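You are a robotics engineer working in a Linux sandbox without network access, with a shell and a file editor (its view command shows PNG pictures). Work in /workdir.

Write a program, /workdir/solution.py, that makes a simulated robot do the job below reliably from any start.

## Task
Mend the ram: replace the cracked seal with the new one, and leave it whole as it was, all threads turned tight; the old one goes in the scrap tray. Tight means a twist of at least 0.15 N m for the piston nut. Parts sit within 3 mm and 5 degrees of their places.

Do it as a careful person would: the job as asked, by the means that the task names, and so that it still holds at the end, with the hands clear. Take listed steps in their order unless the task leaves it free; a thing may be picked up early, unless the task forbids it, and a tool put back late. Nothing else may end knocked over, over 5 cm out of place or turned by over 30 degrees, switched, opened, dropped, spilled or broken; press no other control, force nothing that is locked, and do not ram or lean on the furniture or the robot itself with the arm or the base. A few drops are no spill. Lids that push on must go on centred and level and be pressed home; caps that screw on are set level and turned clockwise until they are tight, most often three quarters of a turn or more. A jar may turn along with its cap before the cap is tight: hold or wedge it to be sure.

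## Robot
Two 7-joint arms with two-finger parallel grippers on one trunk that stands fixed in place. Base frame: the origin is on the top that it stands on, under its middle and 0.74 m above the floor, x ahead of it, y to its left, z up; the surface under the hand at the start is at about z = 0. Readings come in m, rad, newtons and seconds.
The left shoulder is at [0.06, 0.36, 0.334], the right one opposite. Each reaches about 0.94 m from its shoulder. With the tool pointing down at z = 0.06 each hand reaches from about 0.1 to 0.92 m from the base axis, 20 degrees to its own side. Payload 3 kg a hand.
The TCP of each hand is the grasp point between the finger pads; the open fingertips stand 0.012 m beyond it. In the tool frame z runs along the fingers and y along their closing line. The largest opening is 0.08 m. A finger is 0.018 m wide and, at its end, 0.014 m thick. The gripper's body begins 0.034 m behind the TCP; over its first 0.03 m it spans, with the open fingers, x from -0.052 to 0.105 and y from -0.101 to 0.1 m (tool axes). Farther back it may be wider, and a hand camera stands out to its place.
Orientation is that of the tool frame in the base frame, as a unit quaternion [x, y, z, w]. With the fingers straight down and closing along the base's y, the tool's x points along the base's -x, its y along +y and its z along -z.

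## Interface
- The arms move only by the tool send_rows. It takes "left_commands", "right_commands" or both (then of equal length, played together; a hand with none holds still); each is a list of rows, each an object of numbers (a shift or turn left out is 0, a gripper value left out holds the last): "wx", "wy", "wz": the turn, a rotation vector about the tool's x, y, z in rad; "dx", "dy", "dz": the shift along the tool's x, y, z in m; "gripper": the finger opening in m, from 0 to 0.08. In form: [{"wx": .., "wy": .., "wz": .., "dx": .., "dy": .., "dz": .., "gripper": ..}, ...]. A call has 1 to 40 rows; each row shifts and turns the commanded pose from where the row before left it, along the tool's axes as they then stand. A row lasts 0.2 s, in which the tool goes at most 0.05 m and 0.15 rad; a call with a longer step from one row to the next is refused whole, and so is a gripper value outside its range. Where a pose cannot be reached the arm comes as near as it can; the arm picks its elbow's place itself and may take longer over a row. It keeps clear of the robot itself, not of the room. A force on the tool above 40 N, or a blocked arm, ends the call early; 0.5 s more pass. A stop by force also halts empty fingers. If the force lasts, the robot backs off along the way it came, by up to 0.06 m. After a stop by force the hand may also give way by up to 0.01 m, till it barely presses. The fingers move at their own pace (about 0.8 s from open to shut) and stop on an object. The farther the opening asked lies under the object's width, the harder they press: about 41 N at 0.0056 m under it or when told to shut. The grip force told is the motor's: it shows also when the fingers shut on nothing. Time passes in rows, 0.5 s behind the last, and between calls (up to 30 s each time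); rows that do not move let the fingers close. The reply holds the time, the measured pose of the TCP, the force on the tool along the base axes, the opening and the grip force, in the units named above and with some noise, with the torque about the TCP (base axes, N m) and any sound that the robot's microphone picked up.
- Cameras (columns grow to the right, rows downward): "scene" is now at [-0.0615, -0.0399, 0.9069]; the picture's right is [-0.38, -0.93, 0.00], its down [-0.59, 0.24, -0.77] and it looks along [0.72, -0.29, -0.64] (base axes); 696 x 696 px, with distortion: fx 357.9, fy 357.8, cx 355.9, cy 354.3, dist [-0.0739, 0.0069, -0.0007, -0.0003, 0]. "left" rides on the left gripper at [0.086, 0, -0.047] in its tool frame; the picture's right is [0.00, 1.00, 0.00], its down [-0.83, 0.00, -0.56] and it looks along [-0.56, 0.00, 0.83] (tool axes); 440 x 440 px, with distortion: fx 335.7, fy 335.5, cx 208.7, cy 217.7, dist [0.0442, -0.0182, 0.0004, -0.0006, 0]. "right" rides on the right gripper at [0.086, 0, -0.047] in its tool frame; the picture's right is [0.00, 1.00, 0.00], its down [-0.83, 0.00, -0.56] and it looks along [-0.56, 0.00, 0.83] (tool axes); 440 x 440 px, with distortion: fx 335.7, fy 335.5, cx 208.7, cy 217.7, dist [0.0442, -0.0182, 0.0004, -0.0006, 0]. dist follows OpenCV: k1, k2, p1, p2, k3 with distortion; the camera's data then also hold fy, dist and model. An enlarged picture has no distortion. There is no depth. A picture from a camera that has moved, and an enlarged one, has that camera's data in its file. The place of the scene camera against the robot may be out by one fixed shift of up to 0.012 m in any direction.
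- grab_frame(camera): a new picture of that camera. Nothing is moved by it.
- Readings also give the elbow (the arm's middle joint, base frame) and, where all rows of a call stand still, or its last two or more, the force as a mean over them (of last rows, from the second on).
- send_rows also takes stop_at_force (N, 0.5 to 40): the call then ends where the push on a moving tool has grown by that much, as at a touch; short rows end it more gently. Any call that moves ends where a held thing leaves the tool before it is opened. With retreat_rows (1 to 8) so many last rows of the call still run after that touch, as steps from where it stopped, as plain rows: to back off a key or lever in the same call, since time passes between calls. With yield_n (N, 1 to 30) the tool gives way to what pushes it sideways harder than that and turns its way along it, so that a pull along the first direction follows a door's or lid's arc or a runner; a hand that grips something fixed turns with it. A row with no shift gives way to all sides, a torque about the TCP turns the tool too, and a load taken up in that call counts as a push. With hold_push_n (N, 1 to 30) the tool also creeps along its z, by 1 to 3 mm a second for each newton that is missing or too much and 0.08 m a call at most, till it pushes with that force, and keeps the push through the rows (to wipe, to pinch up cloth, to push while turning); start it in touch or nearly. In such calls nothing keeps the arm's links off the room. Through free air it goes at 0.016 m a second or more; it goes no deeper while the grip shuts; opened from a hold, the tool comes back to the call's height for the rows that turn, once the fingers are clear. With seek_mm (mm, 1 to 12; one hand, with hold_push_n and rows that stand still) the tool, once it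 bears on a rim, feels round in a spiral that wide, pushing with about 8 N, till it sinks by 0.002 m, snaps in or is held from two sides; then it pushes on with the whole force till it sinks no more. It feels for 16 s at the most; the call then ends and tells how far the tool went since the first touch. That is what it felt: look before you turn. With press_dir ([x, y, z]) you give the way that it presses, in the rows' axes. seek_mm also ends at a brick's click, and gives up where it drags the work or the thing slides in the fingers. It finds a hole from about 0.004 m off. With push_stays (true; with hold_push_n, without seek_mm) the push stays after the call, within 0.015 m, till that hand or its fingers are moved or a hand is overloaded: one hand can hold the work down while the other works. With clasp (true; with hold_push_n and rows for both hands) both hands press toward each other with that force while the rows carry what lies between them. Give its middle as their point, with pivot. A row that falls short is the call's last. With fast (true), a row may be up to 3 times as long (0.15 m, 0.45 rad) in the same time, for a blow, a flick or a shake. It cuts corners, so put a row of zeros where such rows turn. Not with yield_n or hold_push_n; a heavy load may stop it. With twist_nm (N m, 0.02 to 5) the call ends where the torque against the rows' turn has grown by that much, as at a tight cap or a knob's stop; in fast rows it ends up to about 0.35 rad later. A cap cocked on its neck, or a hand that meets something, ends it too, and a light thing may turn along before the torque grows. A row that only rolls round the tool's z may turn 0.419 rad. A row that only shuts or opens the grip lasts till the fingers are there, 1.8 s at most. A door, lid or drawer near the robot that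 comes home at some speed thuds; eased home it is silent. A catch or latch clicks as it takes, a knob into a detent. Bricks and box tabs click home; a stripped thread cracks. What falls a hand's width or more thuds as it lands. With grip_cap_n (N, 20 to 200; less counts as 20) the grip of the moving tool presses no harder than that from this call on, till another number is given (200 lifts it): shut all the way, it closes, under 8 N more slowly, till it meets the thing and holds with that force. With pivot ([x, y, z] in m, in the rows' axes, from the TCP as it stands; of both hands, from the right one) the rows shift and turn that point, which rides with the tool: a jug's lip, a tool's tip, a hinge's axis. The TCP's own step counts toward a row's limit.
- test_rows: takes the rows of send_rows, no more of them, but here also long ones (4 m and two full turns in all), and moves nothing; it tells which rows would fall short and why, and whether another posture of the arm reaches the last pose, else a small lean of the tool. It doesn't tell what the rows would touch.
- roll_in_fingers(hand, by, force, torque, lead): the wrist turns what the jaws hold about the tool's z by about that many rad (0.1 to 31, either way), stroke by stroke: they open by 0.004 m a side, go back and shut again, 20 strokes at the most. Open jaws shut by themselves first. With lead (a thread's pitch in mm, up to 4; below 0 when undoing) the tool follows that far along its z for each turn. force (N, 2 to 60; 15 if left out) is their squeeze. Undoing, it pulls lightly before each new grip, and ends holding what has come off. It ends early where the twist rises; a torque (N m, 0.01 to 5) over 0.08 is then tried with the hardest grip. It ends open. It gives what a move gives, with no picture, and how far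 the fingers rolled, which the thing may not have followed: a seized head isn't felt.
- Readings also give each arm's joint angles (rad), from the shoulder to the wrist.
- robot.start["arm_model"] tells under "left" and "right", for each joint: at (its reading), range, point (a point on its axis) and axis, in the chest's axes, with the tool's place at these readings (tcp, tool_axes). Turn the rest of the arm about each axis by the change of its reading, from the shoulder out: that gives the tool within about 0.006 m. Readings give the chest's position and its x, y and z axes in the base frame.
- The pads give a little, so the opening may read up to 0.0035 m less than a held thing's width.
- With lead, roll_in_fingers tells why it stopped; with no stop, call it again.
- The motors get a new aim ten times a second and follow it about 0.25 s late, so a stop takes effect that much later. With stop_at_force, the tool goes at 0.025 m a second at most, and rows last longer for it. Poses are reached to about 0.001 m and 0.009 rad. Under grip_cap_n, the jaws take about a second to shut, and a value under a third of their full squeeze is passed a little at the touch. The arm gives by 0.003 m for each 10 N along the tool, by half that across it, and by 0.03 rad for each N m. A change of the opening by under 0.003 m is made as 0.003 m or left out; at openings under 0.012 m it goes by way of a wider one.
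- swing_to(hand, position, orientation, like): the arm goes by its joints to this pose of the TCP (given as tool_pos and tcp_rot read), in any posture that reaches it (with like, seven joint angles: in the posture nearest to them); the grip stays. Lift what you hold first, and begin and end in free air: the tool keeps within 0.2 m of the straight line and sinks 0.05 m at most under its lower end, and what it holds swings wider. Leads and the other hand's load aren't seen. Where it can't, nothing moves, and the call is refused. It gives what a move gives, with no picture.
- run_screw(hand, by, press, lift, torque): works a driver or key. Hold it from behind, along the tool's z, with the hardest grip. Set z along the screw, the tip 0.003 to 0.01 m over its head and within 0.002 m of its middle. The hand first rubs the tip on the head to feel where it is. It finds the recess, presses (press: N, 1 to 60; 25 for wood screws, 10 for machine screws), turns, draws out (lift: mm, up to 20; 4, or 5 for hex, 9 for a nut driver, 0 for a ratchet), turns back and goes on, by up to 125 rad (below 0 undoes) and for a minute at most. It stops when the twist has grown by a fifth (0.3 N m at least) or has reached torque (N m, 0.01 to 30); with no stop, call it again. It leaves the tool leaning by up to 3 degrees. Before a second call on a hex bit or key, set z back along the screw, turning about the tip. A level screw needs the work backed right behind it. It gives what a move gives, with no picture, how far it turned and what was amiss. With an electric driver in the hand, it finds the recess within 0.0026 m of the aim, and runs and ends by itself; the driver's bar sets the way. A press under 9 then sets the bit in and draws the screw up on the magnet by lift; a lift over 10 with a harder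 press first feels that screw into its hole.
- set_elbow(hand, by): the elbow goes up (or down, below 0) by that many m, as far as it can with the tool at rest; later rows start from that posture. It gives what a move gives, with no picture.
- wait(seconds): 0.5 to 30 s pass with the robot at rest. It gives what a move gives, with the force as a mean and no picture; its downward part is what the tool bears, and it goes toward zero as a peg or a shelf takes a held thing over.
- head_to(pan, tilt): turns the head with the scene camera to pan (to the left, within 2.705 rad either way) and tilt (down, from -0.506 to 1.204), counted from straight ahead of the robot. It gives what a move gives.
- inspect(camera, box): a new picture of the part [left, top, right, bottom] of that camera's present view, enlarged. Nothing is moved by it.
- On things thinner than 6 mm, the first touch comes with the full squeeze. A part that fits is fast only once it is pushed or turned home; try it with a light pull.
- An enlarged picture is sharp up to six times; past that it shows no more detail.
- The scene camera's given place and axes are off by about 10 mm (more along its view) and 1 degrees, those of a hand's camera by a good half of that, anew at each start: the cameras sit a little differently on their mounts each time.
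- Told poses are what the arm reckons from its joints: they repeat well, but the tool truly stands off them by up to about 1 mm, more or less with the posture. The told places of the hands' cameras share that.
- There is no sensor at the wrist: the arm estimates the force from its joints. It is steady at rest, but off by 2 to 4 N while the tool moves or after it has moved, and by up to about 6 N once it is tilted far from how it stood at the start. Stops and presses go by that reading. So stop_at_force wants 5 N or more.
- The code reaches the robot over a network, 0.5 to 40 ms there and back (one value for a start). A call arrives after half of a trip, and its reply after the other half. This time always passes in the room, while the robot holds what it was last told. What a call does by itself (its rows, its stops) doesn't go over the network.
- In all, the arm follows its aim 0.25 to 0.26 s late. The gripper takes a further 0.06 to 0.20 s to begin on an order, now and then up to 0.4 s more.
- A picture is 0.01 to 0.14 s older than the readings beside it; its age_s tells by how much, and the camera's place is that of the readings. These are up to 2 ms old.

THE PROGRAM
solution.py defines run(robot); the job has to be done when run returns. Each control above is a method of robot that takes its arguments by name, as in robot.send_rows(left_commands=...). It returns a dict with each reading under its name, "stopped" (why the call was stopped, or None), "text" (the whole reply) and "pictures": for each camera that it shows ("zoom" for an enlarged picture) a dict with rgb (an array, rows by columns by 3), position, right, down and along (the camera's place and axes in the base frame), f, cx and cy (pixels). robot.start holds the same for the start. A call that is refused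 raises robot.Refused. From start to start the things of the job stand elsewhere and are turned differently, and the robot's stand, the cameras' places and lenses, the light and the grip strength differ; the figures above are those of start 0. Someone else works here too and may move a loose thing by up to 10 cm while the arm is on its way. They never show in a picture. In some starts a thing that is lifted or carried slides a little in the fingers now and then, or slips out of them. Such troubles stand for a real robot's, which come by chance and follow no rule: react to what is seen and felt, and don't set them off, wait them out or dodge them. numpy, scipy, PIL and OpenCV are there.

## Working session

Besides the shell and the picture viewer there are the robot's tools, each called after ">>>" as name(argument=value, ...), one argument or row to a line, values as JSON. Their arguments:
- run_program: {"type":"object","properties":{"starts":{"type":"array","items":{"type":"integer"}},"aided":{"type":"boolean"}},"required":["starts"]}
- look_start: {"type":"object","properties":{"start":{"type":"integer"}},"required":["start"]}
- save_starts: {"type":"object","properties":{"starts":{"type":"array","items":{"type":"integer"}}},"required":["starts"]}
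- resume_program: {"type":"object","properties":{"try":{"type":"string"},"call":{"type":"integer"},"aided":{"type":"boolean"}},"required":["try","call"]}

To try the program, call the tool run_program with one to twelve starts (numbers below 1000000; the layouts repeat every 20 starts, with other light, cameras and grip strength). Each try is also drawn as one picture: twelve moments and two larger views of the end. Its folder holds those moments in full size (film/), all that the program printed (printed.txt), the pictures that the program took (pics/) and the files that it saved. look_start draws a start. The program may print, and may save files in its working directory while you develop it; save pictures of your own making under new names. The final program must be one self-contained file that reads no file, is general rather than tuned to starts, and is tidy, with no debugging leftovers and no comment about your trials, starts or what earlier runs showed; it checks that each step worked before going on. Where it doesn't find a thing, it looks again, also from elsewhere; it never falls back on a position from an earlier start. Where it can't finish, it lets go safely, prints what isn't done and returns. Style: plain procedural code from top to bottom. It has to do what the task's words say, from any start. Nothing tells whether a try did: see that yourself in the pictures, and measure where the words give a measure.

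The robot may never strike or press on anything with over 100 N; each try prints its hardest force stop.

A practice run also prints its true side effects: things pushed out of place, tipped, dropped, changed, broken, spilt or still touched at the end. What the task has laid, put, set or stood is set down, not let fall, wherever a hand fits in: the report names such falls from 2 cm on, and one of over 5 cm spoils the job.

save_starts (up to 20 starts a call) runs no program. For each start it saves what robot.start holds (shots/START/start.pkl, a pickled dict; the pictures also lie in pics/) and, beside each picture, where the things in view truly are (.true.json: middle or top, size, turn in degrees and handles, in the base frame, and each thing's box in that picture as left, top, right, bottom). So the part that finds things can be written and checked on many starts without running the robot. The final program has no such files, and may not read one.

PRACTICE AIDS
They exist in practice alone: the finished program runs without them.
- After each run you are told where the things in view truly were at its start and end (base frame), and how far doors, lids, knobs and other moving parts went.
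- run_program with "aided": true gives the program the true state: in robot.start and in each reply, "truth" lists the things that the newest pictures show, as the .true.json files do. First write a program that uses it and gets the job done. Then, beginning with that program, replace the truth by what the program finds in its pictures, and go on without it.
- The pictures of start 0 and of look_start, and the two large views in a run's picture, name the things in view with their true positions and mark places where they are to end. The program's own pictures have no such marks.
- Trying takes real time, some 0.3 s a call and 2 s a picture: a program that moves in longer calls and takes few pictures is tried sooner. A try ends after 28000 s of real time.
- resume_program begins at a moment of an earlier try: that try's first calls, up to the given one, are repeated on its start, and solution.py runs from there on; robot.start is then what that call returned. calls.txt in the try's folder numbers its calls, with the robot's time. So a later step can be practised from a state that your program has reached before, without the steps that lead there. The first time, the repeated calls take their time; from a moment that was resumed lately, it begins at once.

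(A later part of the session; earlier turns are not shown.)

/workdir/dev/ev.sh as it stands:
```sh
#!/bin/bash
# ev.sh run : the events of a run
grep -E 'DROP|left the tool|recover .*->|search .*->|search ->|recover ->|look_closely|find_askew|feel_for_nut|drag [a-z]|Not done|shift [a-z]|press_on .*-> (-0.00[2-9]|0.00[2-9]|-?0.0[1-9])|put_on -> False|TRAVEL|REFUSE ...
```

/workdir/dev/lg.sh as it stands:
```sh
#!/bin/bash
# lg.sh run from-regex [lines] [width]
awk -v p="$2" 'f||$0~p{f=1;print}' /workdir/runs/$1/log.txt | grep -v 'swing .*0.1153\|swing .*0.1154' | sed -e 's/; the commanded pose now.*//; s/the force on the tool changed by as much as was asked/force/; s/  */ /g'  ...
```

```bash
cd /workdir && for s in 8 17; do echo == $s; dev/ev.sh 027_start$s | grep -i 'nut\|NATURAL' | grep -v 'look_closely.*(0\.[0-5]' | head -14 | cut -c1-150; done; grep 'close_on.*piston nut.*tilt10' runs/027_start{8,11,17,9}/log.txt | sed 's/  */ /g' | cut -c1-200 | head -16
```

```text
== 8
[327.6] DROP over rod piston nut [0.003 -0.001 0. ] TRUE [0.384, -0.557, 0.007] y-64.0 t0
[340.5] feel_for_nut <left c0.1 az45 l0 [0.276 -0.219 0.165]> ([0.276 -0.219 0. ] tilt0) -> False
[360.4] look_closely piston nut [0.382 -0.556 0.007 ] -> (0.843 ([0.384 -0.557 0.007 ] tilt0)) TRUE [0.384, -0.557, 0.007] y-64.0 t0
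[1102.0] shift piston nut (left 0.000) @697
[1122.5] DROP piston nut at [0.384 -0.56 0.068] TRUE [0.385, -0.557, 0.007] y-65.0 t0
[1139.3] look_closely piston nut [0.382 -0.556 0.007 ] -> (0.829 ([0.386 -0.557 0.007 ] tilt0)) TRUE [0.385, -0.557, 0.007] y-65.0 t0
[1139.3] shift piston nut (left 0.000) @727
[1203.6] DROP over rod piston nut [0.000 0.001 0. ] TRUE [0.524, -0.274, 0.011] y69.0 t103
[1221.1] feel_for_nut <left c0.0 az45 l0 [0.276 -0.219 0.165]> ([0.276 -0.219 0. ] tilt0) -> False
[1264.3] look_closely piston nut [0.517 -0.271 0.007 ] -> (0.851 ([0.525 -0.273 0.010] tilt103)) TRUE [0.524, -0.274, 0.011] y69.0 t103
[1264.3] shift piston nut (left 0.000) @813
[1304.2] look_closely piston nut [0.519 -0.272 0.007 ] -> (0.877 ([0.524 -0.274 0.011] tilt103)) TRUE [0.523, -0.274, 0.011] y60.0 t103
[1304.2] shift piston nut (left 0.000) @841
[1359.0] look_closely piston nut [0.417 -0.196 0.007 ] -> (0.925 ([0.423 -0.195 0.011] tilt103)) TRUE [0.422, -0.196, 0.011] y109.0 t103
== 17
[1635.6] DROP over rod piston nut [0.001 0.003 0. ] TRUE [0.336, -0.097, 0.011] y13.0 t103
[1655.6] feel_for_nut <left c0.2 az45 l0 [0.275 -0.220 0.165]> ([0.275 -0.220 0. ] tilt0) -> False
[1679.8] look_closely piston nut [0.331 -0.097 0.007 ] -> (0.930 ([0.335 -0.097 0.011] tilt103)) TRUE [0.336, -0.097, 0.011] y13.0 t103
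[1679.8] shift piston nut (left 0.000) @1017
[1679.8] drag piston nut @1017
[1679.8] Not done: the piston nut lies where no hand gets at it. Not on the rod: piston nut. The cracked seal is in the scrap tray.
runs/027_start8/log.txt:[1281.6] close_on right piston nut ([ 0.5262 -0.2742 0.011 ] tilt103) -> True TRUE [0.523, -0.274, 0.011] y60.0 t103 p[ 0.5177 -0.2818 0.0183] op0.0285 F[-2.5, -2.6, 11.3] 6s
runs/027_start8/log.txt:[1322.0] close_on right piston nut ([ 0.525 -0.2742 0.0113] tilt103) -> True TRUE [0.524, -0.275, 0.011] y62.0 t102 p[ 0.519 -0.2821 0.0178] op0.0232 F[-7.6, 1.2, 22.2] 6s
runs/027_start8/log.txt:[1388.4] close_on right piston nut ([ 0.4243 -0.1972 0.0116] tilt103) -> True TRUE [0.425, -0.194, 0.011] y76.0 t99 p[ 0.4317 -0.2014 0.0213] op0.0223 F[5.0, 0.9, 18.8] 7s
runs/027_start8/log.txt:[1439.9] close_on right piston nut ([ 0.445 -0.2234 0.011 ] tilt103) -> True TRUE [0.444, -0.223, 0.011] y153.0 t103 p[ 0.4515 -0.2245 0.0219] op0.0229 F[1.6, -0.4, 1.2] 
runs/027_start8/log.txt:[1497.6] close_on left piston nut ([ 0.4501 -0.1674 0.0118] tilt103) -> True TRUE [0.45, -0.168, 0.011] y114.0 t102 p[ 0.4517 -0.173 0.0229] op0.0229 F[2.7, -2.9, 0.9] 6s
runs/027_start8/log.txt:[1558.7] close_on left piston nut ([ 0.4223 -0.1468 0.0116] tilt103) -> True TRUE [0.422, -0.146, 0.011] y121.0 t102 p[ 0.4274 -0.1547 0.0178] op0.0232 F[0.4, -2.1, 0.8] 9s
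runs/027_start8/log.txt:[1618.8] close_on left piston nut ([ 0.3992 -0.3591 0.0113] tilt103) -> True TRUE [0.399, -0.358, 0.011] y-114.0 t103 p[ 0.4013 -0.353 0.0222] op0.0232 F[-0.5, -0.3, 2.4] 8s
runs/027_start8/log.txt:[1661.6] close_on right piston nut ([ 0.4233 -0.3288 0.0111] tilt103) -> False TRUE [0.423, -0.328, 0.011] y-123.0 t103 p[ 0.4295 -0.3201 0.0192] op0.0391 F[0.6, -1.0, 2.6] 
runs/027_start8/log.txt:[1700.3] close_on left piston nut ([ 0.4224 -0.3294 0.0109] tilt103) -> True TRUE [0.423, -0.328, 0.011] y-118.0 t102 p[ 0.4258 -0.3243 0.0223] op0.0232 F[0.8, -2.3, 3.1] 
runs/027_start8/log.txt:[1756.6] close_on left piston nut ([ 0.4491 -0.3029 0.0108] tilt103) -> True TRUE [0.449, -0.302, 0.011] y-119.0 t103 p[ 0.452 -0.2981 0.0224] op0.0232 F[-0.5, 0.7, 0.5] 6s
runs/027_start11/log.txt:[1834.9] close_on left piston nut ([ 0.2522 -0.3015 0.011 ] tilt103) -> True TRUE [0.251, -0.302, 0.011] y178.0 t102 p[ 0.2619 -0.3039 0.018 ] op0.0232 F[-0.4, -4.6, 9.9] 4s
runs/027_start11/log.txt:[1883.7] close_on right piston nut ([ 0.4468 -0.254 0.0109] tilt103) -> True TRUE [0.446, -0.254, 0.012] y179.0 t91 p[ 0.446 -0.2525 0.023 ] op0.0136 F[-2.6, -0.6, -1.3] 
runs/027_start11/log.txt:[1933.6] close_on right piston nut ([ 0.4526 -0.222 0.0108] tilt103) -> False TRUE [0.452, -0.222, 0.011] y80.0 t103 p[ 0.4471 -0.2197 0.0253] op0.0389 F[1.7, -1.4, -0.4] 
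runs/027_start11/log.txt:[1969.5] close_on right piston nut ([ 0.4533 -0.2221 0.0106] tilt103) -> False TRUE [0.452, -0.222, 0.011] y80.0 t103 p[ 0.4479 -0.2195 0.0263] op0.0394 F[-1.3, -1.2, 0.4] 
runs/027_start11/log.txt:[2005.0] close_on right piston nut ([ 0.4535 -0.2221 0.0108] tilt103) -> False TRUE [0.452, -0.222, 0.011] y80.0 t103 p[ 0.4473 -0.22 0.0283] op0.0394 F[0.3, -0.7, 0.6] 
runs/027_start11/log.txt:[2046.1] close_on right piston nut ([ 0.454 -0.2219 0.0108] tilt103) -> True TRUE [0.451, -0.223, 0.011] y82.0 t102 p[ 0.449 -0.2199 0.0226] op0.0229 F[0.9, -1.8, 0.4] 4s
```

```bash
cd /workdir && for s in 2 6; do echo == $s; dev/ev.sh 027_start$s | grep -v 'look_closely.*(0\.[0-4]' | grep -i 'seal\|NATURAL' | head -12 | cut -c1-150; done; echo == 9; dev/lg.sh 027_start9 'mount piston plate' 22 190; echo == 15; tail -22 runs/027_start15/log.txt | sed 's/  */ /g' | cut -c1-220 | head -16
```

```text
== 2
[122.5] look_closely new seal [0.293 0.126 0.005 ] -> (0.921 ([0.293 0.125 0.005] tilt0)) TRUE [0.294, 0.126, 0.005] y64.0 t0
[526.2] #256 NATURAL
[1443.8] Not done: the cracked seal is not to be found. Not on the rod: new seal, thick washer, cushion sleeve, buffer ring, piston plate, guide ring,
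== 6
[109.5] look_closely new seal [0.611 -0.007 0.014] -> (0.909 ([0.610 -0.007 0.015] tilt25)) TRUE [0.609, -0.008, 0.015] y-148.0 t25
[109.5] shift new seal (right 0.837) @68
[776.1] DROP over rod cracked seal [0.001 -0.003 0. ] TRUE [0.553, -0.06, 0.108] y9.0 t22
[786.3] find_askew cracked seal -> ([0.554 -0.059 0.109] tilt21) TRUE [0.553, -0.06, 0.108] y9.0 t22
[786.3] shift cracked seal @418
[893.9] DROP cracked seal at [0.510 -0.028 0.21 ] TRUE [0.457, 0.006, 0.011] y-173.0 t15
[906.5] find_askew cracked seal -> None TRUE [0.457, 0.006, 0.011] y-173.0 t15
[927.6] press_on right cracked seal 15 -> -0.005 TRUE [0.457, 0.006, 0.011] y-173.0 t15
[948.8] look_closely cracked seal [0.457 0.011 0.007 ] -> (0.943 ([0.458 0.006 0.011] tilt14)) TRUE [0.457, 0.006, 0.011] y-173.0 t15
[948.8] shift cracked seal (right 0.000) @509
[1046.3] DROP over rod new seal [-0.006 -0.005 0. ] TRUE [0.547, -0.063, 0.106] y-180.0 t32
[1060.8] find_askew new seal -> ([0.548 -0.063 0.107] tilt36) TRUE [0.547, -0.063, 0.106] y-180.0 t32
== 9
[1179.0] mount piston plate @716
[1179.0] pick piston plate (<left c0.1 az-120 l48 [0.4516 0.0773 0.0167]> <left c0.1 az-105 l48 [0.4509 0.0775 0.0167]> ..11) @716
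[1184.0] first_reached (<left c0.1 az-120 l48 [0.4516 0.0773 0.0167]> <left c0.1 az-105 l48 [0.4509 0.0775 0.0167]> ..11) -> <left c0.1 az-120 l48 [0.4516 0.0773 0.0167]> 4s
[1184.0] find_flat (#107) piston plate [0.4501 0.0747 0.005 ] -> (0.9333 ([0.4507 0.0753 0.005 ] tilt0)) TRUE [0.449, 0.075, 0.005] y-60.0 t0 
[1192.0] close_on left piston plate ([0.4507 0.0753 0.005 ] tilt0) -> True TRUE [0.45, 0.075, 0.005] y-60.0 t0 p[0.4515 0.0778 0.0163] op0.0485 F[0.0, -2.6, 2.5] 7s
[1193.5] pick -> left TRUE [0.45, 0.075, 0.056] y-59.0 t0 14s
[1193.5] put_on piston plate @729
[1197.7] first_reached (<left c0.2 az-150 l48 [ 0.2935 -0.1997 0.1228]> <left c0.3 az-165 l48 [ 0.2937 -0.2004 0.1228]> ..17) -> <left c0.2 az-150 l48 [ 0.2935 -0.1997 0.1228]> 5s
[1199.9] #734 send_rows: heard: thud
[1201.2] DROP over rod piston plate [-0.0023 -0.0025 0. ] TRUE [0.182, -0.307, 0.005] y-118.0 t0
[1203.5] put_on -> False TRUE [0.182, -0.307, 0.005] y-118.0 t0 11s
[1203.5] recover piston plate [ 0.2896 -0.2014 0.2043] @737
[1207.8] first_reached (<left c0.0 az-150 l48 [ 0.2937 -0.1996 0.1232]> <left c0.0 az-165 l48 [ 0.294 -0.2003 0.1232]> ..17) -> <left c0.0 az-150 l48 [ 0.2937 -0.1996 0.1232]> 
[1218.8] bear_down left 0.0668 15 -> -0.0044 p[ 0.2951 -0.199 0.1267] op0.0386 F[-1.5, 0.3, 3.0] 7s
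[1220.7] press_on left piston plate 15 -> -0.0044 TRUE [0.182, -0.307, 0.005] y-118.0 t0 p[ 0.2942 -0.1997 0.2055] op0.0386 F[-0.6, -1.4, 1.2] 9s
[1220.7] search piston plate [ 0.2896 -0.2014 0.2043] @749
[1226.3] swing left ([0.1151 0.8478 0.4065] tilt174) -> True p[0.1163 0.8474 0.4062] op0.0386 F[-1.1, 0.4, 1.7] 5s
[1234.2] swing left ([ 0.249 -0.3234 0.1668] tilt132) -> True p[ 0.2489 -0.3218 0.1667] op0.0386 F[-2.9, 2.3, 3.1] 6s
[1246.9] swing left ([ 0.1598 -0.2342 0.1668] tilt132) -> True p[ 0.1596 -0.234 0.1666] op0.0386 F[0.3, -2.0, 4.3] 11s
[1248.0] find_flat (#110 #111) piston plate [ 0.1829 -0.3086 0.005 ] -> (0.9505 ([ 0.1833 -0.3087 0.005 ] tilt0)) TRUE [0.182, -0.307, 0.005] y-118.0 t0 
[1248.0] find_lying (#110 #111) piston plate [ 0.1787 -0.3046 0.007 ] -> (0.9505 ([ 0.1833 -0.3087 0.005 ] tilt0)) TRUE [0.182, -0.307, 0.005] y-118.0 t0 6s
[1248.0] look_closely piston plate [ 0.1787 -0.3046 0.007 ] -> (0.9505 ([ 0.1833 -0.3087 0.005 ] tilt0)) TRUE [0.182, -0.307, 0.005] y-118.0 t0 27s
== 15
[ 685.3] pull_off cracked seal @360
[ 691.9] first_reached (<left c1.2 az15 l70 [ 0.5419 -0.0626 0.0626]>) -> <left c1.2 az15 l70 [ 0.5419 -0.0626 0.0626]> 
[ 718.4] close_on right cracked seal ([ 0.5499 -0.0607 0.087 ] tilt0) -> True TRUE [0.55, -0.061, 0.087] y0.0 t0 p[ 0.5545 -0.0597 0.0987] op0.0498 F[-0.6, -1.1, -0.2] 33s
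[ 725.4] swing left ([0.1154 0.8479 0.4066] tilt174) -> False p[ 0.4751 -0.0802 0.0777] op0.0703 F[0.4, 0.7, -1.5] 4s
[ 732.4] swing left ([0.1154 0.8479 0.4066] tilt174) -> False p[ 0.4747 -0.0803 0.1283] op0.0703 F[-0.2, 0.3, 0.0] 4s
[ 738.9] swing left ([0.1154 0.8479 0.4066] tilt174) -> False p[ 0.4747 -0.0805 0.1785] op0.0703 F[-0.3, 0.5, -2.2] 
[ 745.2] #389 send_rows: left hand out of reach, approached as far as the arm can: row 2 (row 2: the arm would meet the other arm; short by 0.013 m and 0.0 rad)
[ 745.2] swing left ([0.1154 0.8479 0.4066] tilt174) -> False p[ 0.4748 -0.0806 0.2159] op0.0703 F[0.3, 2.2, -2.4] 5s
[ 747.8] #390 send_rows: left hand out of reach, approached as far as the arm can: row 1 (row 1: the arm would meet the other arm; short by 0.025 m and 0.0 rad)
[ 747.8] Not done: the left arm finds no way to its side. Not on the rod: new seal, thick washer, cushion sleeve, buffer ring, piston plate, guide ring, backing ring, piston nut. The cracked seal is not in the scrap tray
[ 747.8] park right None @390
[ 747.8] swing left ([0.1154 0.8479 0.4066] tilt174) -> False p[ 0.4747 -0.0806 0.2159] op0.0703 F[0.3, 2.2, -2.3] 5s
[ 751.9] #391 send_rows: left hand out of reach, approached as far as the arm can: row 1 (row 1: the arm would meet the other arm; short by 0.025 m and 0.0 rad)
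[ 763.6] swing left ([0.1154 0.8479 0.4066] tilt174) -> True p[0.1153 0.8479 0.4069] op0.0703 F[-1.5, -0.8, -1.1] 15s
[ 767.8] first_reached (<right c1.7 az120 l50 [ 0.6766 -0.1527 0.0205]> <right c1.8 az150 l50 [ 0.6777 -0.1516 0.0205]> ..186) -> <right c1.7 az120 l50 [ 0.6766 -0.1527 0.0205]> 29s
[ 772.2] #402 send_rows: stopped in row 8 (right hand): the force on the tool changed by as much as was asked; the commanded pose now lies on the row's line, as far along as the tool got
```

```bash
cd /workdir && ls dev dev/src runs | head -120 && wc -l dev/src/* && cat dev/src/10_head.py
```

```text
dev:
askew.pkl
ba.py
ba_data.pkl
ba_mounts.pkl
cal0.pkl
cal1.pkl
cal10.pkl
cal11.pkl
cal12.pkl
cal13.pkl
cal14.pkl
cal15.pkl
cal16.pkl
cal17.pkl
cal18.pkl
cal19.pkl
cal2.pkl
cal3.pkl
cal4.pkl
cal5.pkl
cal6.pkl
cal7.pkl
cal8.pkl
cal9.pkl
calbak
e1.py
e2.py
e3.py
e4.py
e5.py
e6.py
e7.py
e8.py
ed.py
ev.sh
hooks.py
kin.py
lg.sh
lib0.py
lib1.py
mk.sh
off.py
seal0.pkl
seal1.pkl
seal10.pkl
seal11.pkl
seal12.pkl
seal13.pkl
seal14.pkl
seal15.pkl
seal16.pkl
seal17.pkl
seal18.pkl
seal19.pkl
seal2.pkl
seal3.pkl
seal4.pkl
seal5.pkl
seal6.pkl
seal7.pkl
seal8.pkl
seal9.pkl
sl.sh
src
src_022
src_023
src_024
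src_025
t1.py
t10.py
t11.py
t12.py
t13.py
t14.py
t15.py
t16.py
t17.py
t18.py
t2.py
t20.py
t21.py
t22.py
t23.py
t3.py
t30.py
t31.py
t32.py
t33.py
t34.py
t35.py
t36.py
t37.py
t38.py
t39.py
t4.py
t40.py
t41.py
t42.py
t43.py
t5.py
t6.py
t7.py
t8.py
t9.py
vis0.py
x_drop.py
x_nut.py
x_truth.py

dev/src:
10_head.py
20_arm.py
30_move.py
40_see.py
50_find.py
60_handle.py
70_job.py

runs:
  247 dev/src/10_head.py
  137 dev/src/20_arm.py
  248 dev/src/30_move.py
  275 dev/src/40_see.py
  426 dev/src/50_find.py
  301 dev/src/60_handle.py
  443 dev/src/70_job.py
 2077 total
"""Mend the ram: strip the piston, swap its cracked seal for the new one and build it up again.

The scene camera gives the lie of the bench, the hand cameras (calibrated on the ram) the exact
places. Every move is checked against a model of the arms and of what stands on the bench.
Lengths are in metres, angles in radians; a pose is a pair (position, axes as columns).
"""
import itertools

import cv2
import numpy as np
from scipy.sparse.csgraph import dijkstra
from scipy.spatial.transform import Rotation

UP = np.array([0.0, 0.0, 1.0])
LEVEL = np.eye(3)
FLIP = np.diag([1.0, -1.0, -1.0])
ORIGIN = (np.zeros(3), LEVEL)
OTHER = {'right': 'left', 'left': 'right'}

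# The parts: height of the underside when in place, own height, outer and bore radius, how far
# above the underside the fingers end, and the colour.
PARTS = {
    'piston nut': dict(seat=0.1505, height=0.014, outer=0.0125, bore=0.0063, bite=0.003, colour='steel'),
    'thick washer': dict(seat=0.1455, height=0.005, outer=0.016, bore=0.0075, bite=0.0008, colour='steel'),
    'cushion sleeve': dict(seat=0.1255, height=0.020, outer=0.013, bore=0.0075, bite=0.004, colour='brass'),
    'buffer ring': dict(seat=0.1165, height=0.009, outer=0.019, bore=0.0075, bite=0.002, colour='red'),
    'piston plate': dict(seat=0.1065, height=0.010, outer=0.0245, bore=0.0075, bite=0.002, colour='steel'),
    'guide ring': dict(seat=0.098, height=0.008, outer=0.025, bore=0.0186, bite=0.002, colour='dark'),
    'backing ring': dict(seat=0.092, height=0.006, outer=0.0255, bore=0.0186, bite=0.0017, colour='white'),
    'cracked seal': dict(seat=0.082, height=0.010, outer=0.0255, bore=0.0186, bite=0.0025, colour='tan'),
    'new seal': dict(seat=0.082, height=0.010, outer=0.0257, bore=0.0186, bite=0.002, colour='azure'),
}
NUT, OLD_SEAL, NEW_SEAL = 'piston nut', 'cracked seal', 'new seal'
RINGS = ['thick washer', 'cushion sleeve', 'buffer ring', 'piston plate', 'guide ring', 'backing ring']
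ROD_TOP, HUB_TOP, HUB_RADIUS = 0.169, 0.1065, 0.018
NUT_FLATS, PITCH, THREAD_TURNS = 0.019, 0.00175, 6.05
BOLTS = list(itertools.product((-0.063, 0.063), (-0.043, 0.043)))
MAST = [((-0.035, -0.035, 0), (0.035, 0.035, 0.085)), ((-0.11, -0.028, 0.08), (0.075, 0.028, 0.107)),
        ((-0.12, -0.022, 0.1), (0.018, 0.022, 0.4)), ((-0.2, -0.03, 0.4), (-0.015, 0.03, 0.8))]
SHEET_LEAN, SHEET_HEIGHT, TRAY_FLOOR = np.radians(26), 0.297, 0.004

# Leaning this far, the palm passes the rod and the hand still stays off the bench.
LEAN = np.radians(48)
REST = np.array([0.0, -0.6, -1.2, 2.0, -0.5, 1.5, 0.3])
LEG = np.array([0.6, 0.6, 0.8, 0.6, 1.1, 0.9, 2.0])  # how far each joint goes in one swing

# The right arm above its foot, stretched upright, as balls (link, x, y, z from the shoulder, radius).
# The left arm is its mirror image.
ARM_BALLS = np.array([
    (0, 0, 0, -0.19, 0.07), (1, 0, 0, -0.11, 0.065), (1, 0, -0.07, 0, 0.06),
    (2, 0, 0.07, 0, 0.06), (2, 0, 0, 0.12, 0.065), (3, 0, 0, 0.22, 0.06), (3, 0.08, 0.055, 0.316, 0.058),
    (4, 0.08, -0.055, 0.316, 0.058), (4, 0, 0, 0.41, 0.06), (5, 0, 0.01, 0.48, 0.06), (5, 0, 0.07, 0.55, 0.04),
    (5, 0, 0.085, 0.62, 0.04), (5, 0, 0.075, 0.7, 0.055), (6, 0, 0, 0.7, 0.055), (6, -0.088, 0, 0.665, 0.05),
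    (6, -0.088, 0, 0.72, 0.05), (7, -0.088, 0, 0.78, 0.048), (7, -0.088, 0, 0.845, 0.045),
    (7, -0.088, 0.07, 0.835, 0.045), (7, -0.088, -0.07, 0.835, 0.045), (7, 0.002, 0, 0.848, 0.025),
    (7, -0.088, 0.04, 0.9, 0.022), (7, -0.088, -0.04, 0.9, 0.022)])
BALL_LINK = ARM_BALLS[:, 0].astype(int)
BALL_RADIUS = ARM_BALLS[:, 4]
GIVE = 0.0003  # how far the arm gives for each newton
ROOMY = 0.03   # more room than this is no better
SWING_ROOM = 0.02
EDGE = 0.06    # change of log colour per pixel that makes an edge

STATE = {}     # the robot, its last readings, and how the job stands
ARMS = {}      # for each hand: the arm's model, what it holds, where it finds the ram
MOUNT = {}     # for each camera: its shift and turn on its mount
WOOD = {}      # for each camera: the colour of the bench
FIXED = {}     # poses of the ram, the leaflet, the tray, the block and the tube
LYING = {}     # poses of the loose parts on the bench


class Unfinished(Exception):
    """The job cannot be carried on."""


# ---------------------------------------------------------------- geometry

def turned(vector):
    return Rotation.from_rotvec(vector).as_matrix()


def turn_of(matrix):
    return Rotation.from_matrix(matrix).as_rotvec()


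def unit(vector):
    return vector / np.maximum(np.linalg.norm(vector, axis=-1, keepdims=True), 1e-12)


def wrapped(angle, period=2 * np.pi):
    return (angle + period / 2) % period - period / 2


def heading(angle):
    return np.stack([np.cos(angle), np.sin(angle), 0 * angle], -1)


def bearing(vector):
    return np.arctan2(vector[..., 1], vector[..., 0])


def circle_of(count):
    return np.arange(count) * 2 * np.pi / count


def pointing(azimuth, lean):
    """Tool axes with the fingers leaning from straight down toward an azimuth, camera in front."""
    ahead = heading(azimuth)
    x = ahead * np.cos(lean) + UP * np.sin(lean)
    z = ahead * np.sin(lean) - UP * np.cos(lean)
    return np.stack([x, np.cross(z, x), z], -1)


def facing(axis):
    """Axes whose z is the given one, turned as little as can be from level."""
    across = np.cross(UP, axis)
    size = np.linalg.norm(across, axis=-1, keepdims=True)
    return turned(unit(across + [1e-9, 0, 0]) * np.arctan2(size, axis[..., 2:]))


def tilt_of(axes):
    return float(np.arccos(np.clip(axes[2, 2], -1, 1)))


def solid(pose, low, high, margin, radius=0.0, wall=None):
    """A box in a pose's axes; a radius rounds it outward in x and y, a wall makes it hollow."""
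    low, high = np.array(low, float), np.array(high, float)
    return dict(middle=pose[0] + pose[1] @ (low + high) / 2, axes=pose[1], half=(high - low) / 2,
                margin=margin, radius=radius, wall=wall)


def round_solid(pose, low, high, radius, margin, wall=None):
    return solid(pose, (0, 0, low), (0, 0, high), margin, radius, wall)


def distance(points, thing):
    """Signed distance of points from a solid."""
    x, y, z = np.moveaxis(np.abs((points - thing['middle']) @ thing['axes']) - thing['half'], -1, 0)
    flat = np.hypot(np.maximum(x, 0), np.maximum(y, 0)) + np.minimum(np.maximum(x, y), 0) - thing['radius']
    if thing['wall']:
        flat = np.maximum(flat, -flat - thing['wall'])
    return np.hypot(np.maximum(flat, 0), np.maximum(z, 0)) + np.minimum(np.maximum(flat, z), 0)


def room_for(points, radii, solids):
    """For each set of balls, the least room to the solids beyond their margins."""
    room = np.full(len(points), ROOMY)
    if not len(points):
        return room
    middle = points.mean(1)
    reach = (np.linalg.norm(points - middle[:, None], axis=2) + radii).max()
    for thing in solids:
        near = distance(middle, thing) < reach + ROOMY + thing['margin']
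        if near.any():
            room[near] = np.minimum(room[near], (distance(points[near], thing) - radii).min(1) - thing['margin'])
    return room


def skin_of(boxes, spacing):
    """Points on the faces of boxes."""
    points = []
    for box in boxes:
        grid = np.array(list(itertools.product(*[np.linspace(-1, 1, int(2 * half / spacing) + 2) for half in box['half']])))
        points.append(box['middle'] + (grid[(np.abs(grid) == 1).any(1)] * box['half']) @ box['axes'].T)
    return np.vstack(points)


def hand_boxes(pose):
    """The gripper's body with its camera, for a pose of the tool."""
    camera = (pose[0] + pose[1] @ (0.086, 0, -0.047), pose[1] @ turned((0, -0.594, 0)))
    boxes = [((-0.02, -0.102, -0.06), (0.02, 0.102, -0.034)), ((-0.03, -0.102, -0.1), (0.03, 0.102, -0.06)),
             ((-0.052, -0.016, -0.08), (-0.03, 0.016, -0.0455)), ((0.03, -0.006, -0.1), (0.085, 0.006, -0.066)),
             ((-0.042, -0.042, -0.155), (0.042, 0.042, -0.1)), ((-0.022, -0.09, -0.135), (0.022, 0.09, -0.1))]
    return [solid(pose, low, high, 0.0) for low, high in boxes] + [solid(camera, (-0.013, -0.013, -0.025), (0.013, 0.013, 0.001), 0.0)]


def finger_boxes(pose, opening):
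    boxes = []
    for side, (width, thickness, back, front) in itertools.product(
            (1, -1), ((0.009, 0.014, -0.009, 0.012), (0.01, 0.02, -0.02, -0.009), (0.0105, 0.027, -0.036, -0.02))):
        near, far = sorted((side * opening / 2, side * (opening / 2 + thickness)))
        boxes.append(solid(pose, (-width, near, back), (width, far, front), 0.0))
    return boxes


HAND_SKIN = skin_of(hand_boxes(ORIGIN), 0.013)
BENCH = solid(ORIGIN, (-2, -2, -1), (2, 2, 0), 0.0)


# ---------------------------------------------------------------- what stands on the bench

def part_solids(name, pose, margin=0.002):
    """A part's pose is that of its middle."""
    top, outer, bore = PARTS[name]['height'] / 2, PARTS[name]['outer'], PARTS[name]['bore']
    steps = [(top, NUT_FLATS / 2), (0.002 - top, outer)] if name == NUT else [(top, outer)]
    return [round_solid(pose, -top, height, radius, margin, radius - bore) for height, radius in steps]


def seated(name, ram):
    return ram[0] + UP * (PARTS[name]['seat'] + PARTS[name]['height'] / 2), ram[1]


def stack_solids(ram):
    """The rod with all that is on it."""
    return ([round_solid(ram, 0.03, ROD_TOP, 0.005, 0.006), round_solid(ram, 0.06, 0.082, 0.025, 0.004),
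             round_solid(ram, 0.06, HUB_TOP, HUB_RADIUS, 0.004)]
            + [thing for name in STATE['on rod'] for thing in part_solids(name, seated(name, ram), 0.004)])


def sheet_of(leaflet):
    return leaflet[0], leaflet[1] @ turned((-SHEET_LEAN, 0, 0))


def solids_of(name, pose):
    """What stands fast on the bench, as solids."""
    if name == 'ram':
        return ([solid(pose, (-0.075, -0.055, 0), (0.075, 0.055, 0.012), 0.002),
                 solid(pose, (-0.04, -0.026, 0), (0.04, 0.026, 0.038), 0.002)]
                + [solid(pose, (x - 0.006, -0.032, 0.019), (x + 0.006, 0.032, 0.032), 0.001) for x in (-0.028, 0.028)]
                + [round_solid((pose[0] + pose[1] @ (*bolt, 0), LEVEL), 0, 0.02, 0.006, 0.002) for bolt in BOLTS])
    if name == 'leaflet':
        return [solid(sheet_of(pose), (-0.21, 0, 0), (0.21, 0.06, SHEET_HEIGHT), 0.012),
                solid(pose, (-0.21, 0.13, 0), (0.21, 0.195, 0.2), 0.012)]
    if name == 'tray':
        return [solid(pose, (-0.07, -0.055, 0), (0.07, 0.055, 0.032), 0.003, wall=0.003)]
    if name == 'block':
        return [solid(pose, (-0.04, -0.04, 0), (0.04, 0.04, 0.01), 0.0015), round_solid(pose, 0, 0.016, 0.015, 0.0015)]
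    return [solid(pose, (-0.125, -0.04, 0), (0.125, 0.04, 0.09), 0.015)]


def feet():
    """What the head's mast and the arms stand on."""
    solids = [round_solid(ORIGIN, 0, 0.055, 0.05, 0.005)]
    for foot in [(arm['shoulder'] * (1, 1, 0), LEVEL) for arm in ARMS.values()]:
        solids += [round_solid(foot, 0, 0.14, 0.07, 0.006), solid(foot, (-0.15, -0.078, 0), (0, 0.078, 0.13), 0.006),
                   solid(foot, (-0.15, -0.09, 0), (0.008, 0.09, 0.02), 0.003)]
    return solids


def bench_solids(without=()):
    """All that a hand has to keep clear of, the head's mast included, but for the things named."""
    solids = feet() + [solid(ORIGIN, low, high, 0.007) for low, high in MAST if 'mast' not in without]
    for name, pose in FIXED.items():
        solids += solids_of(name, pose) * (name not in without)
    if 'ram' in FIXED and 'stack' not in without:
        solids += stack_solids(FIXED['ram'])
    return solids + [thing for name, pose in LYING.items() if name not in without for thing in part_solids(name, pose)]
```

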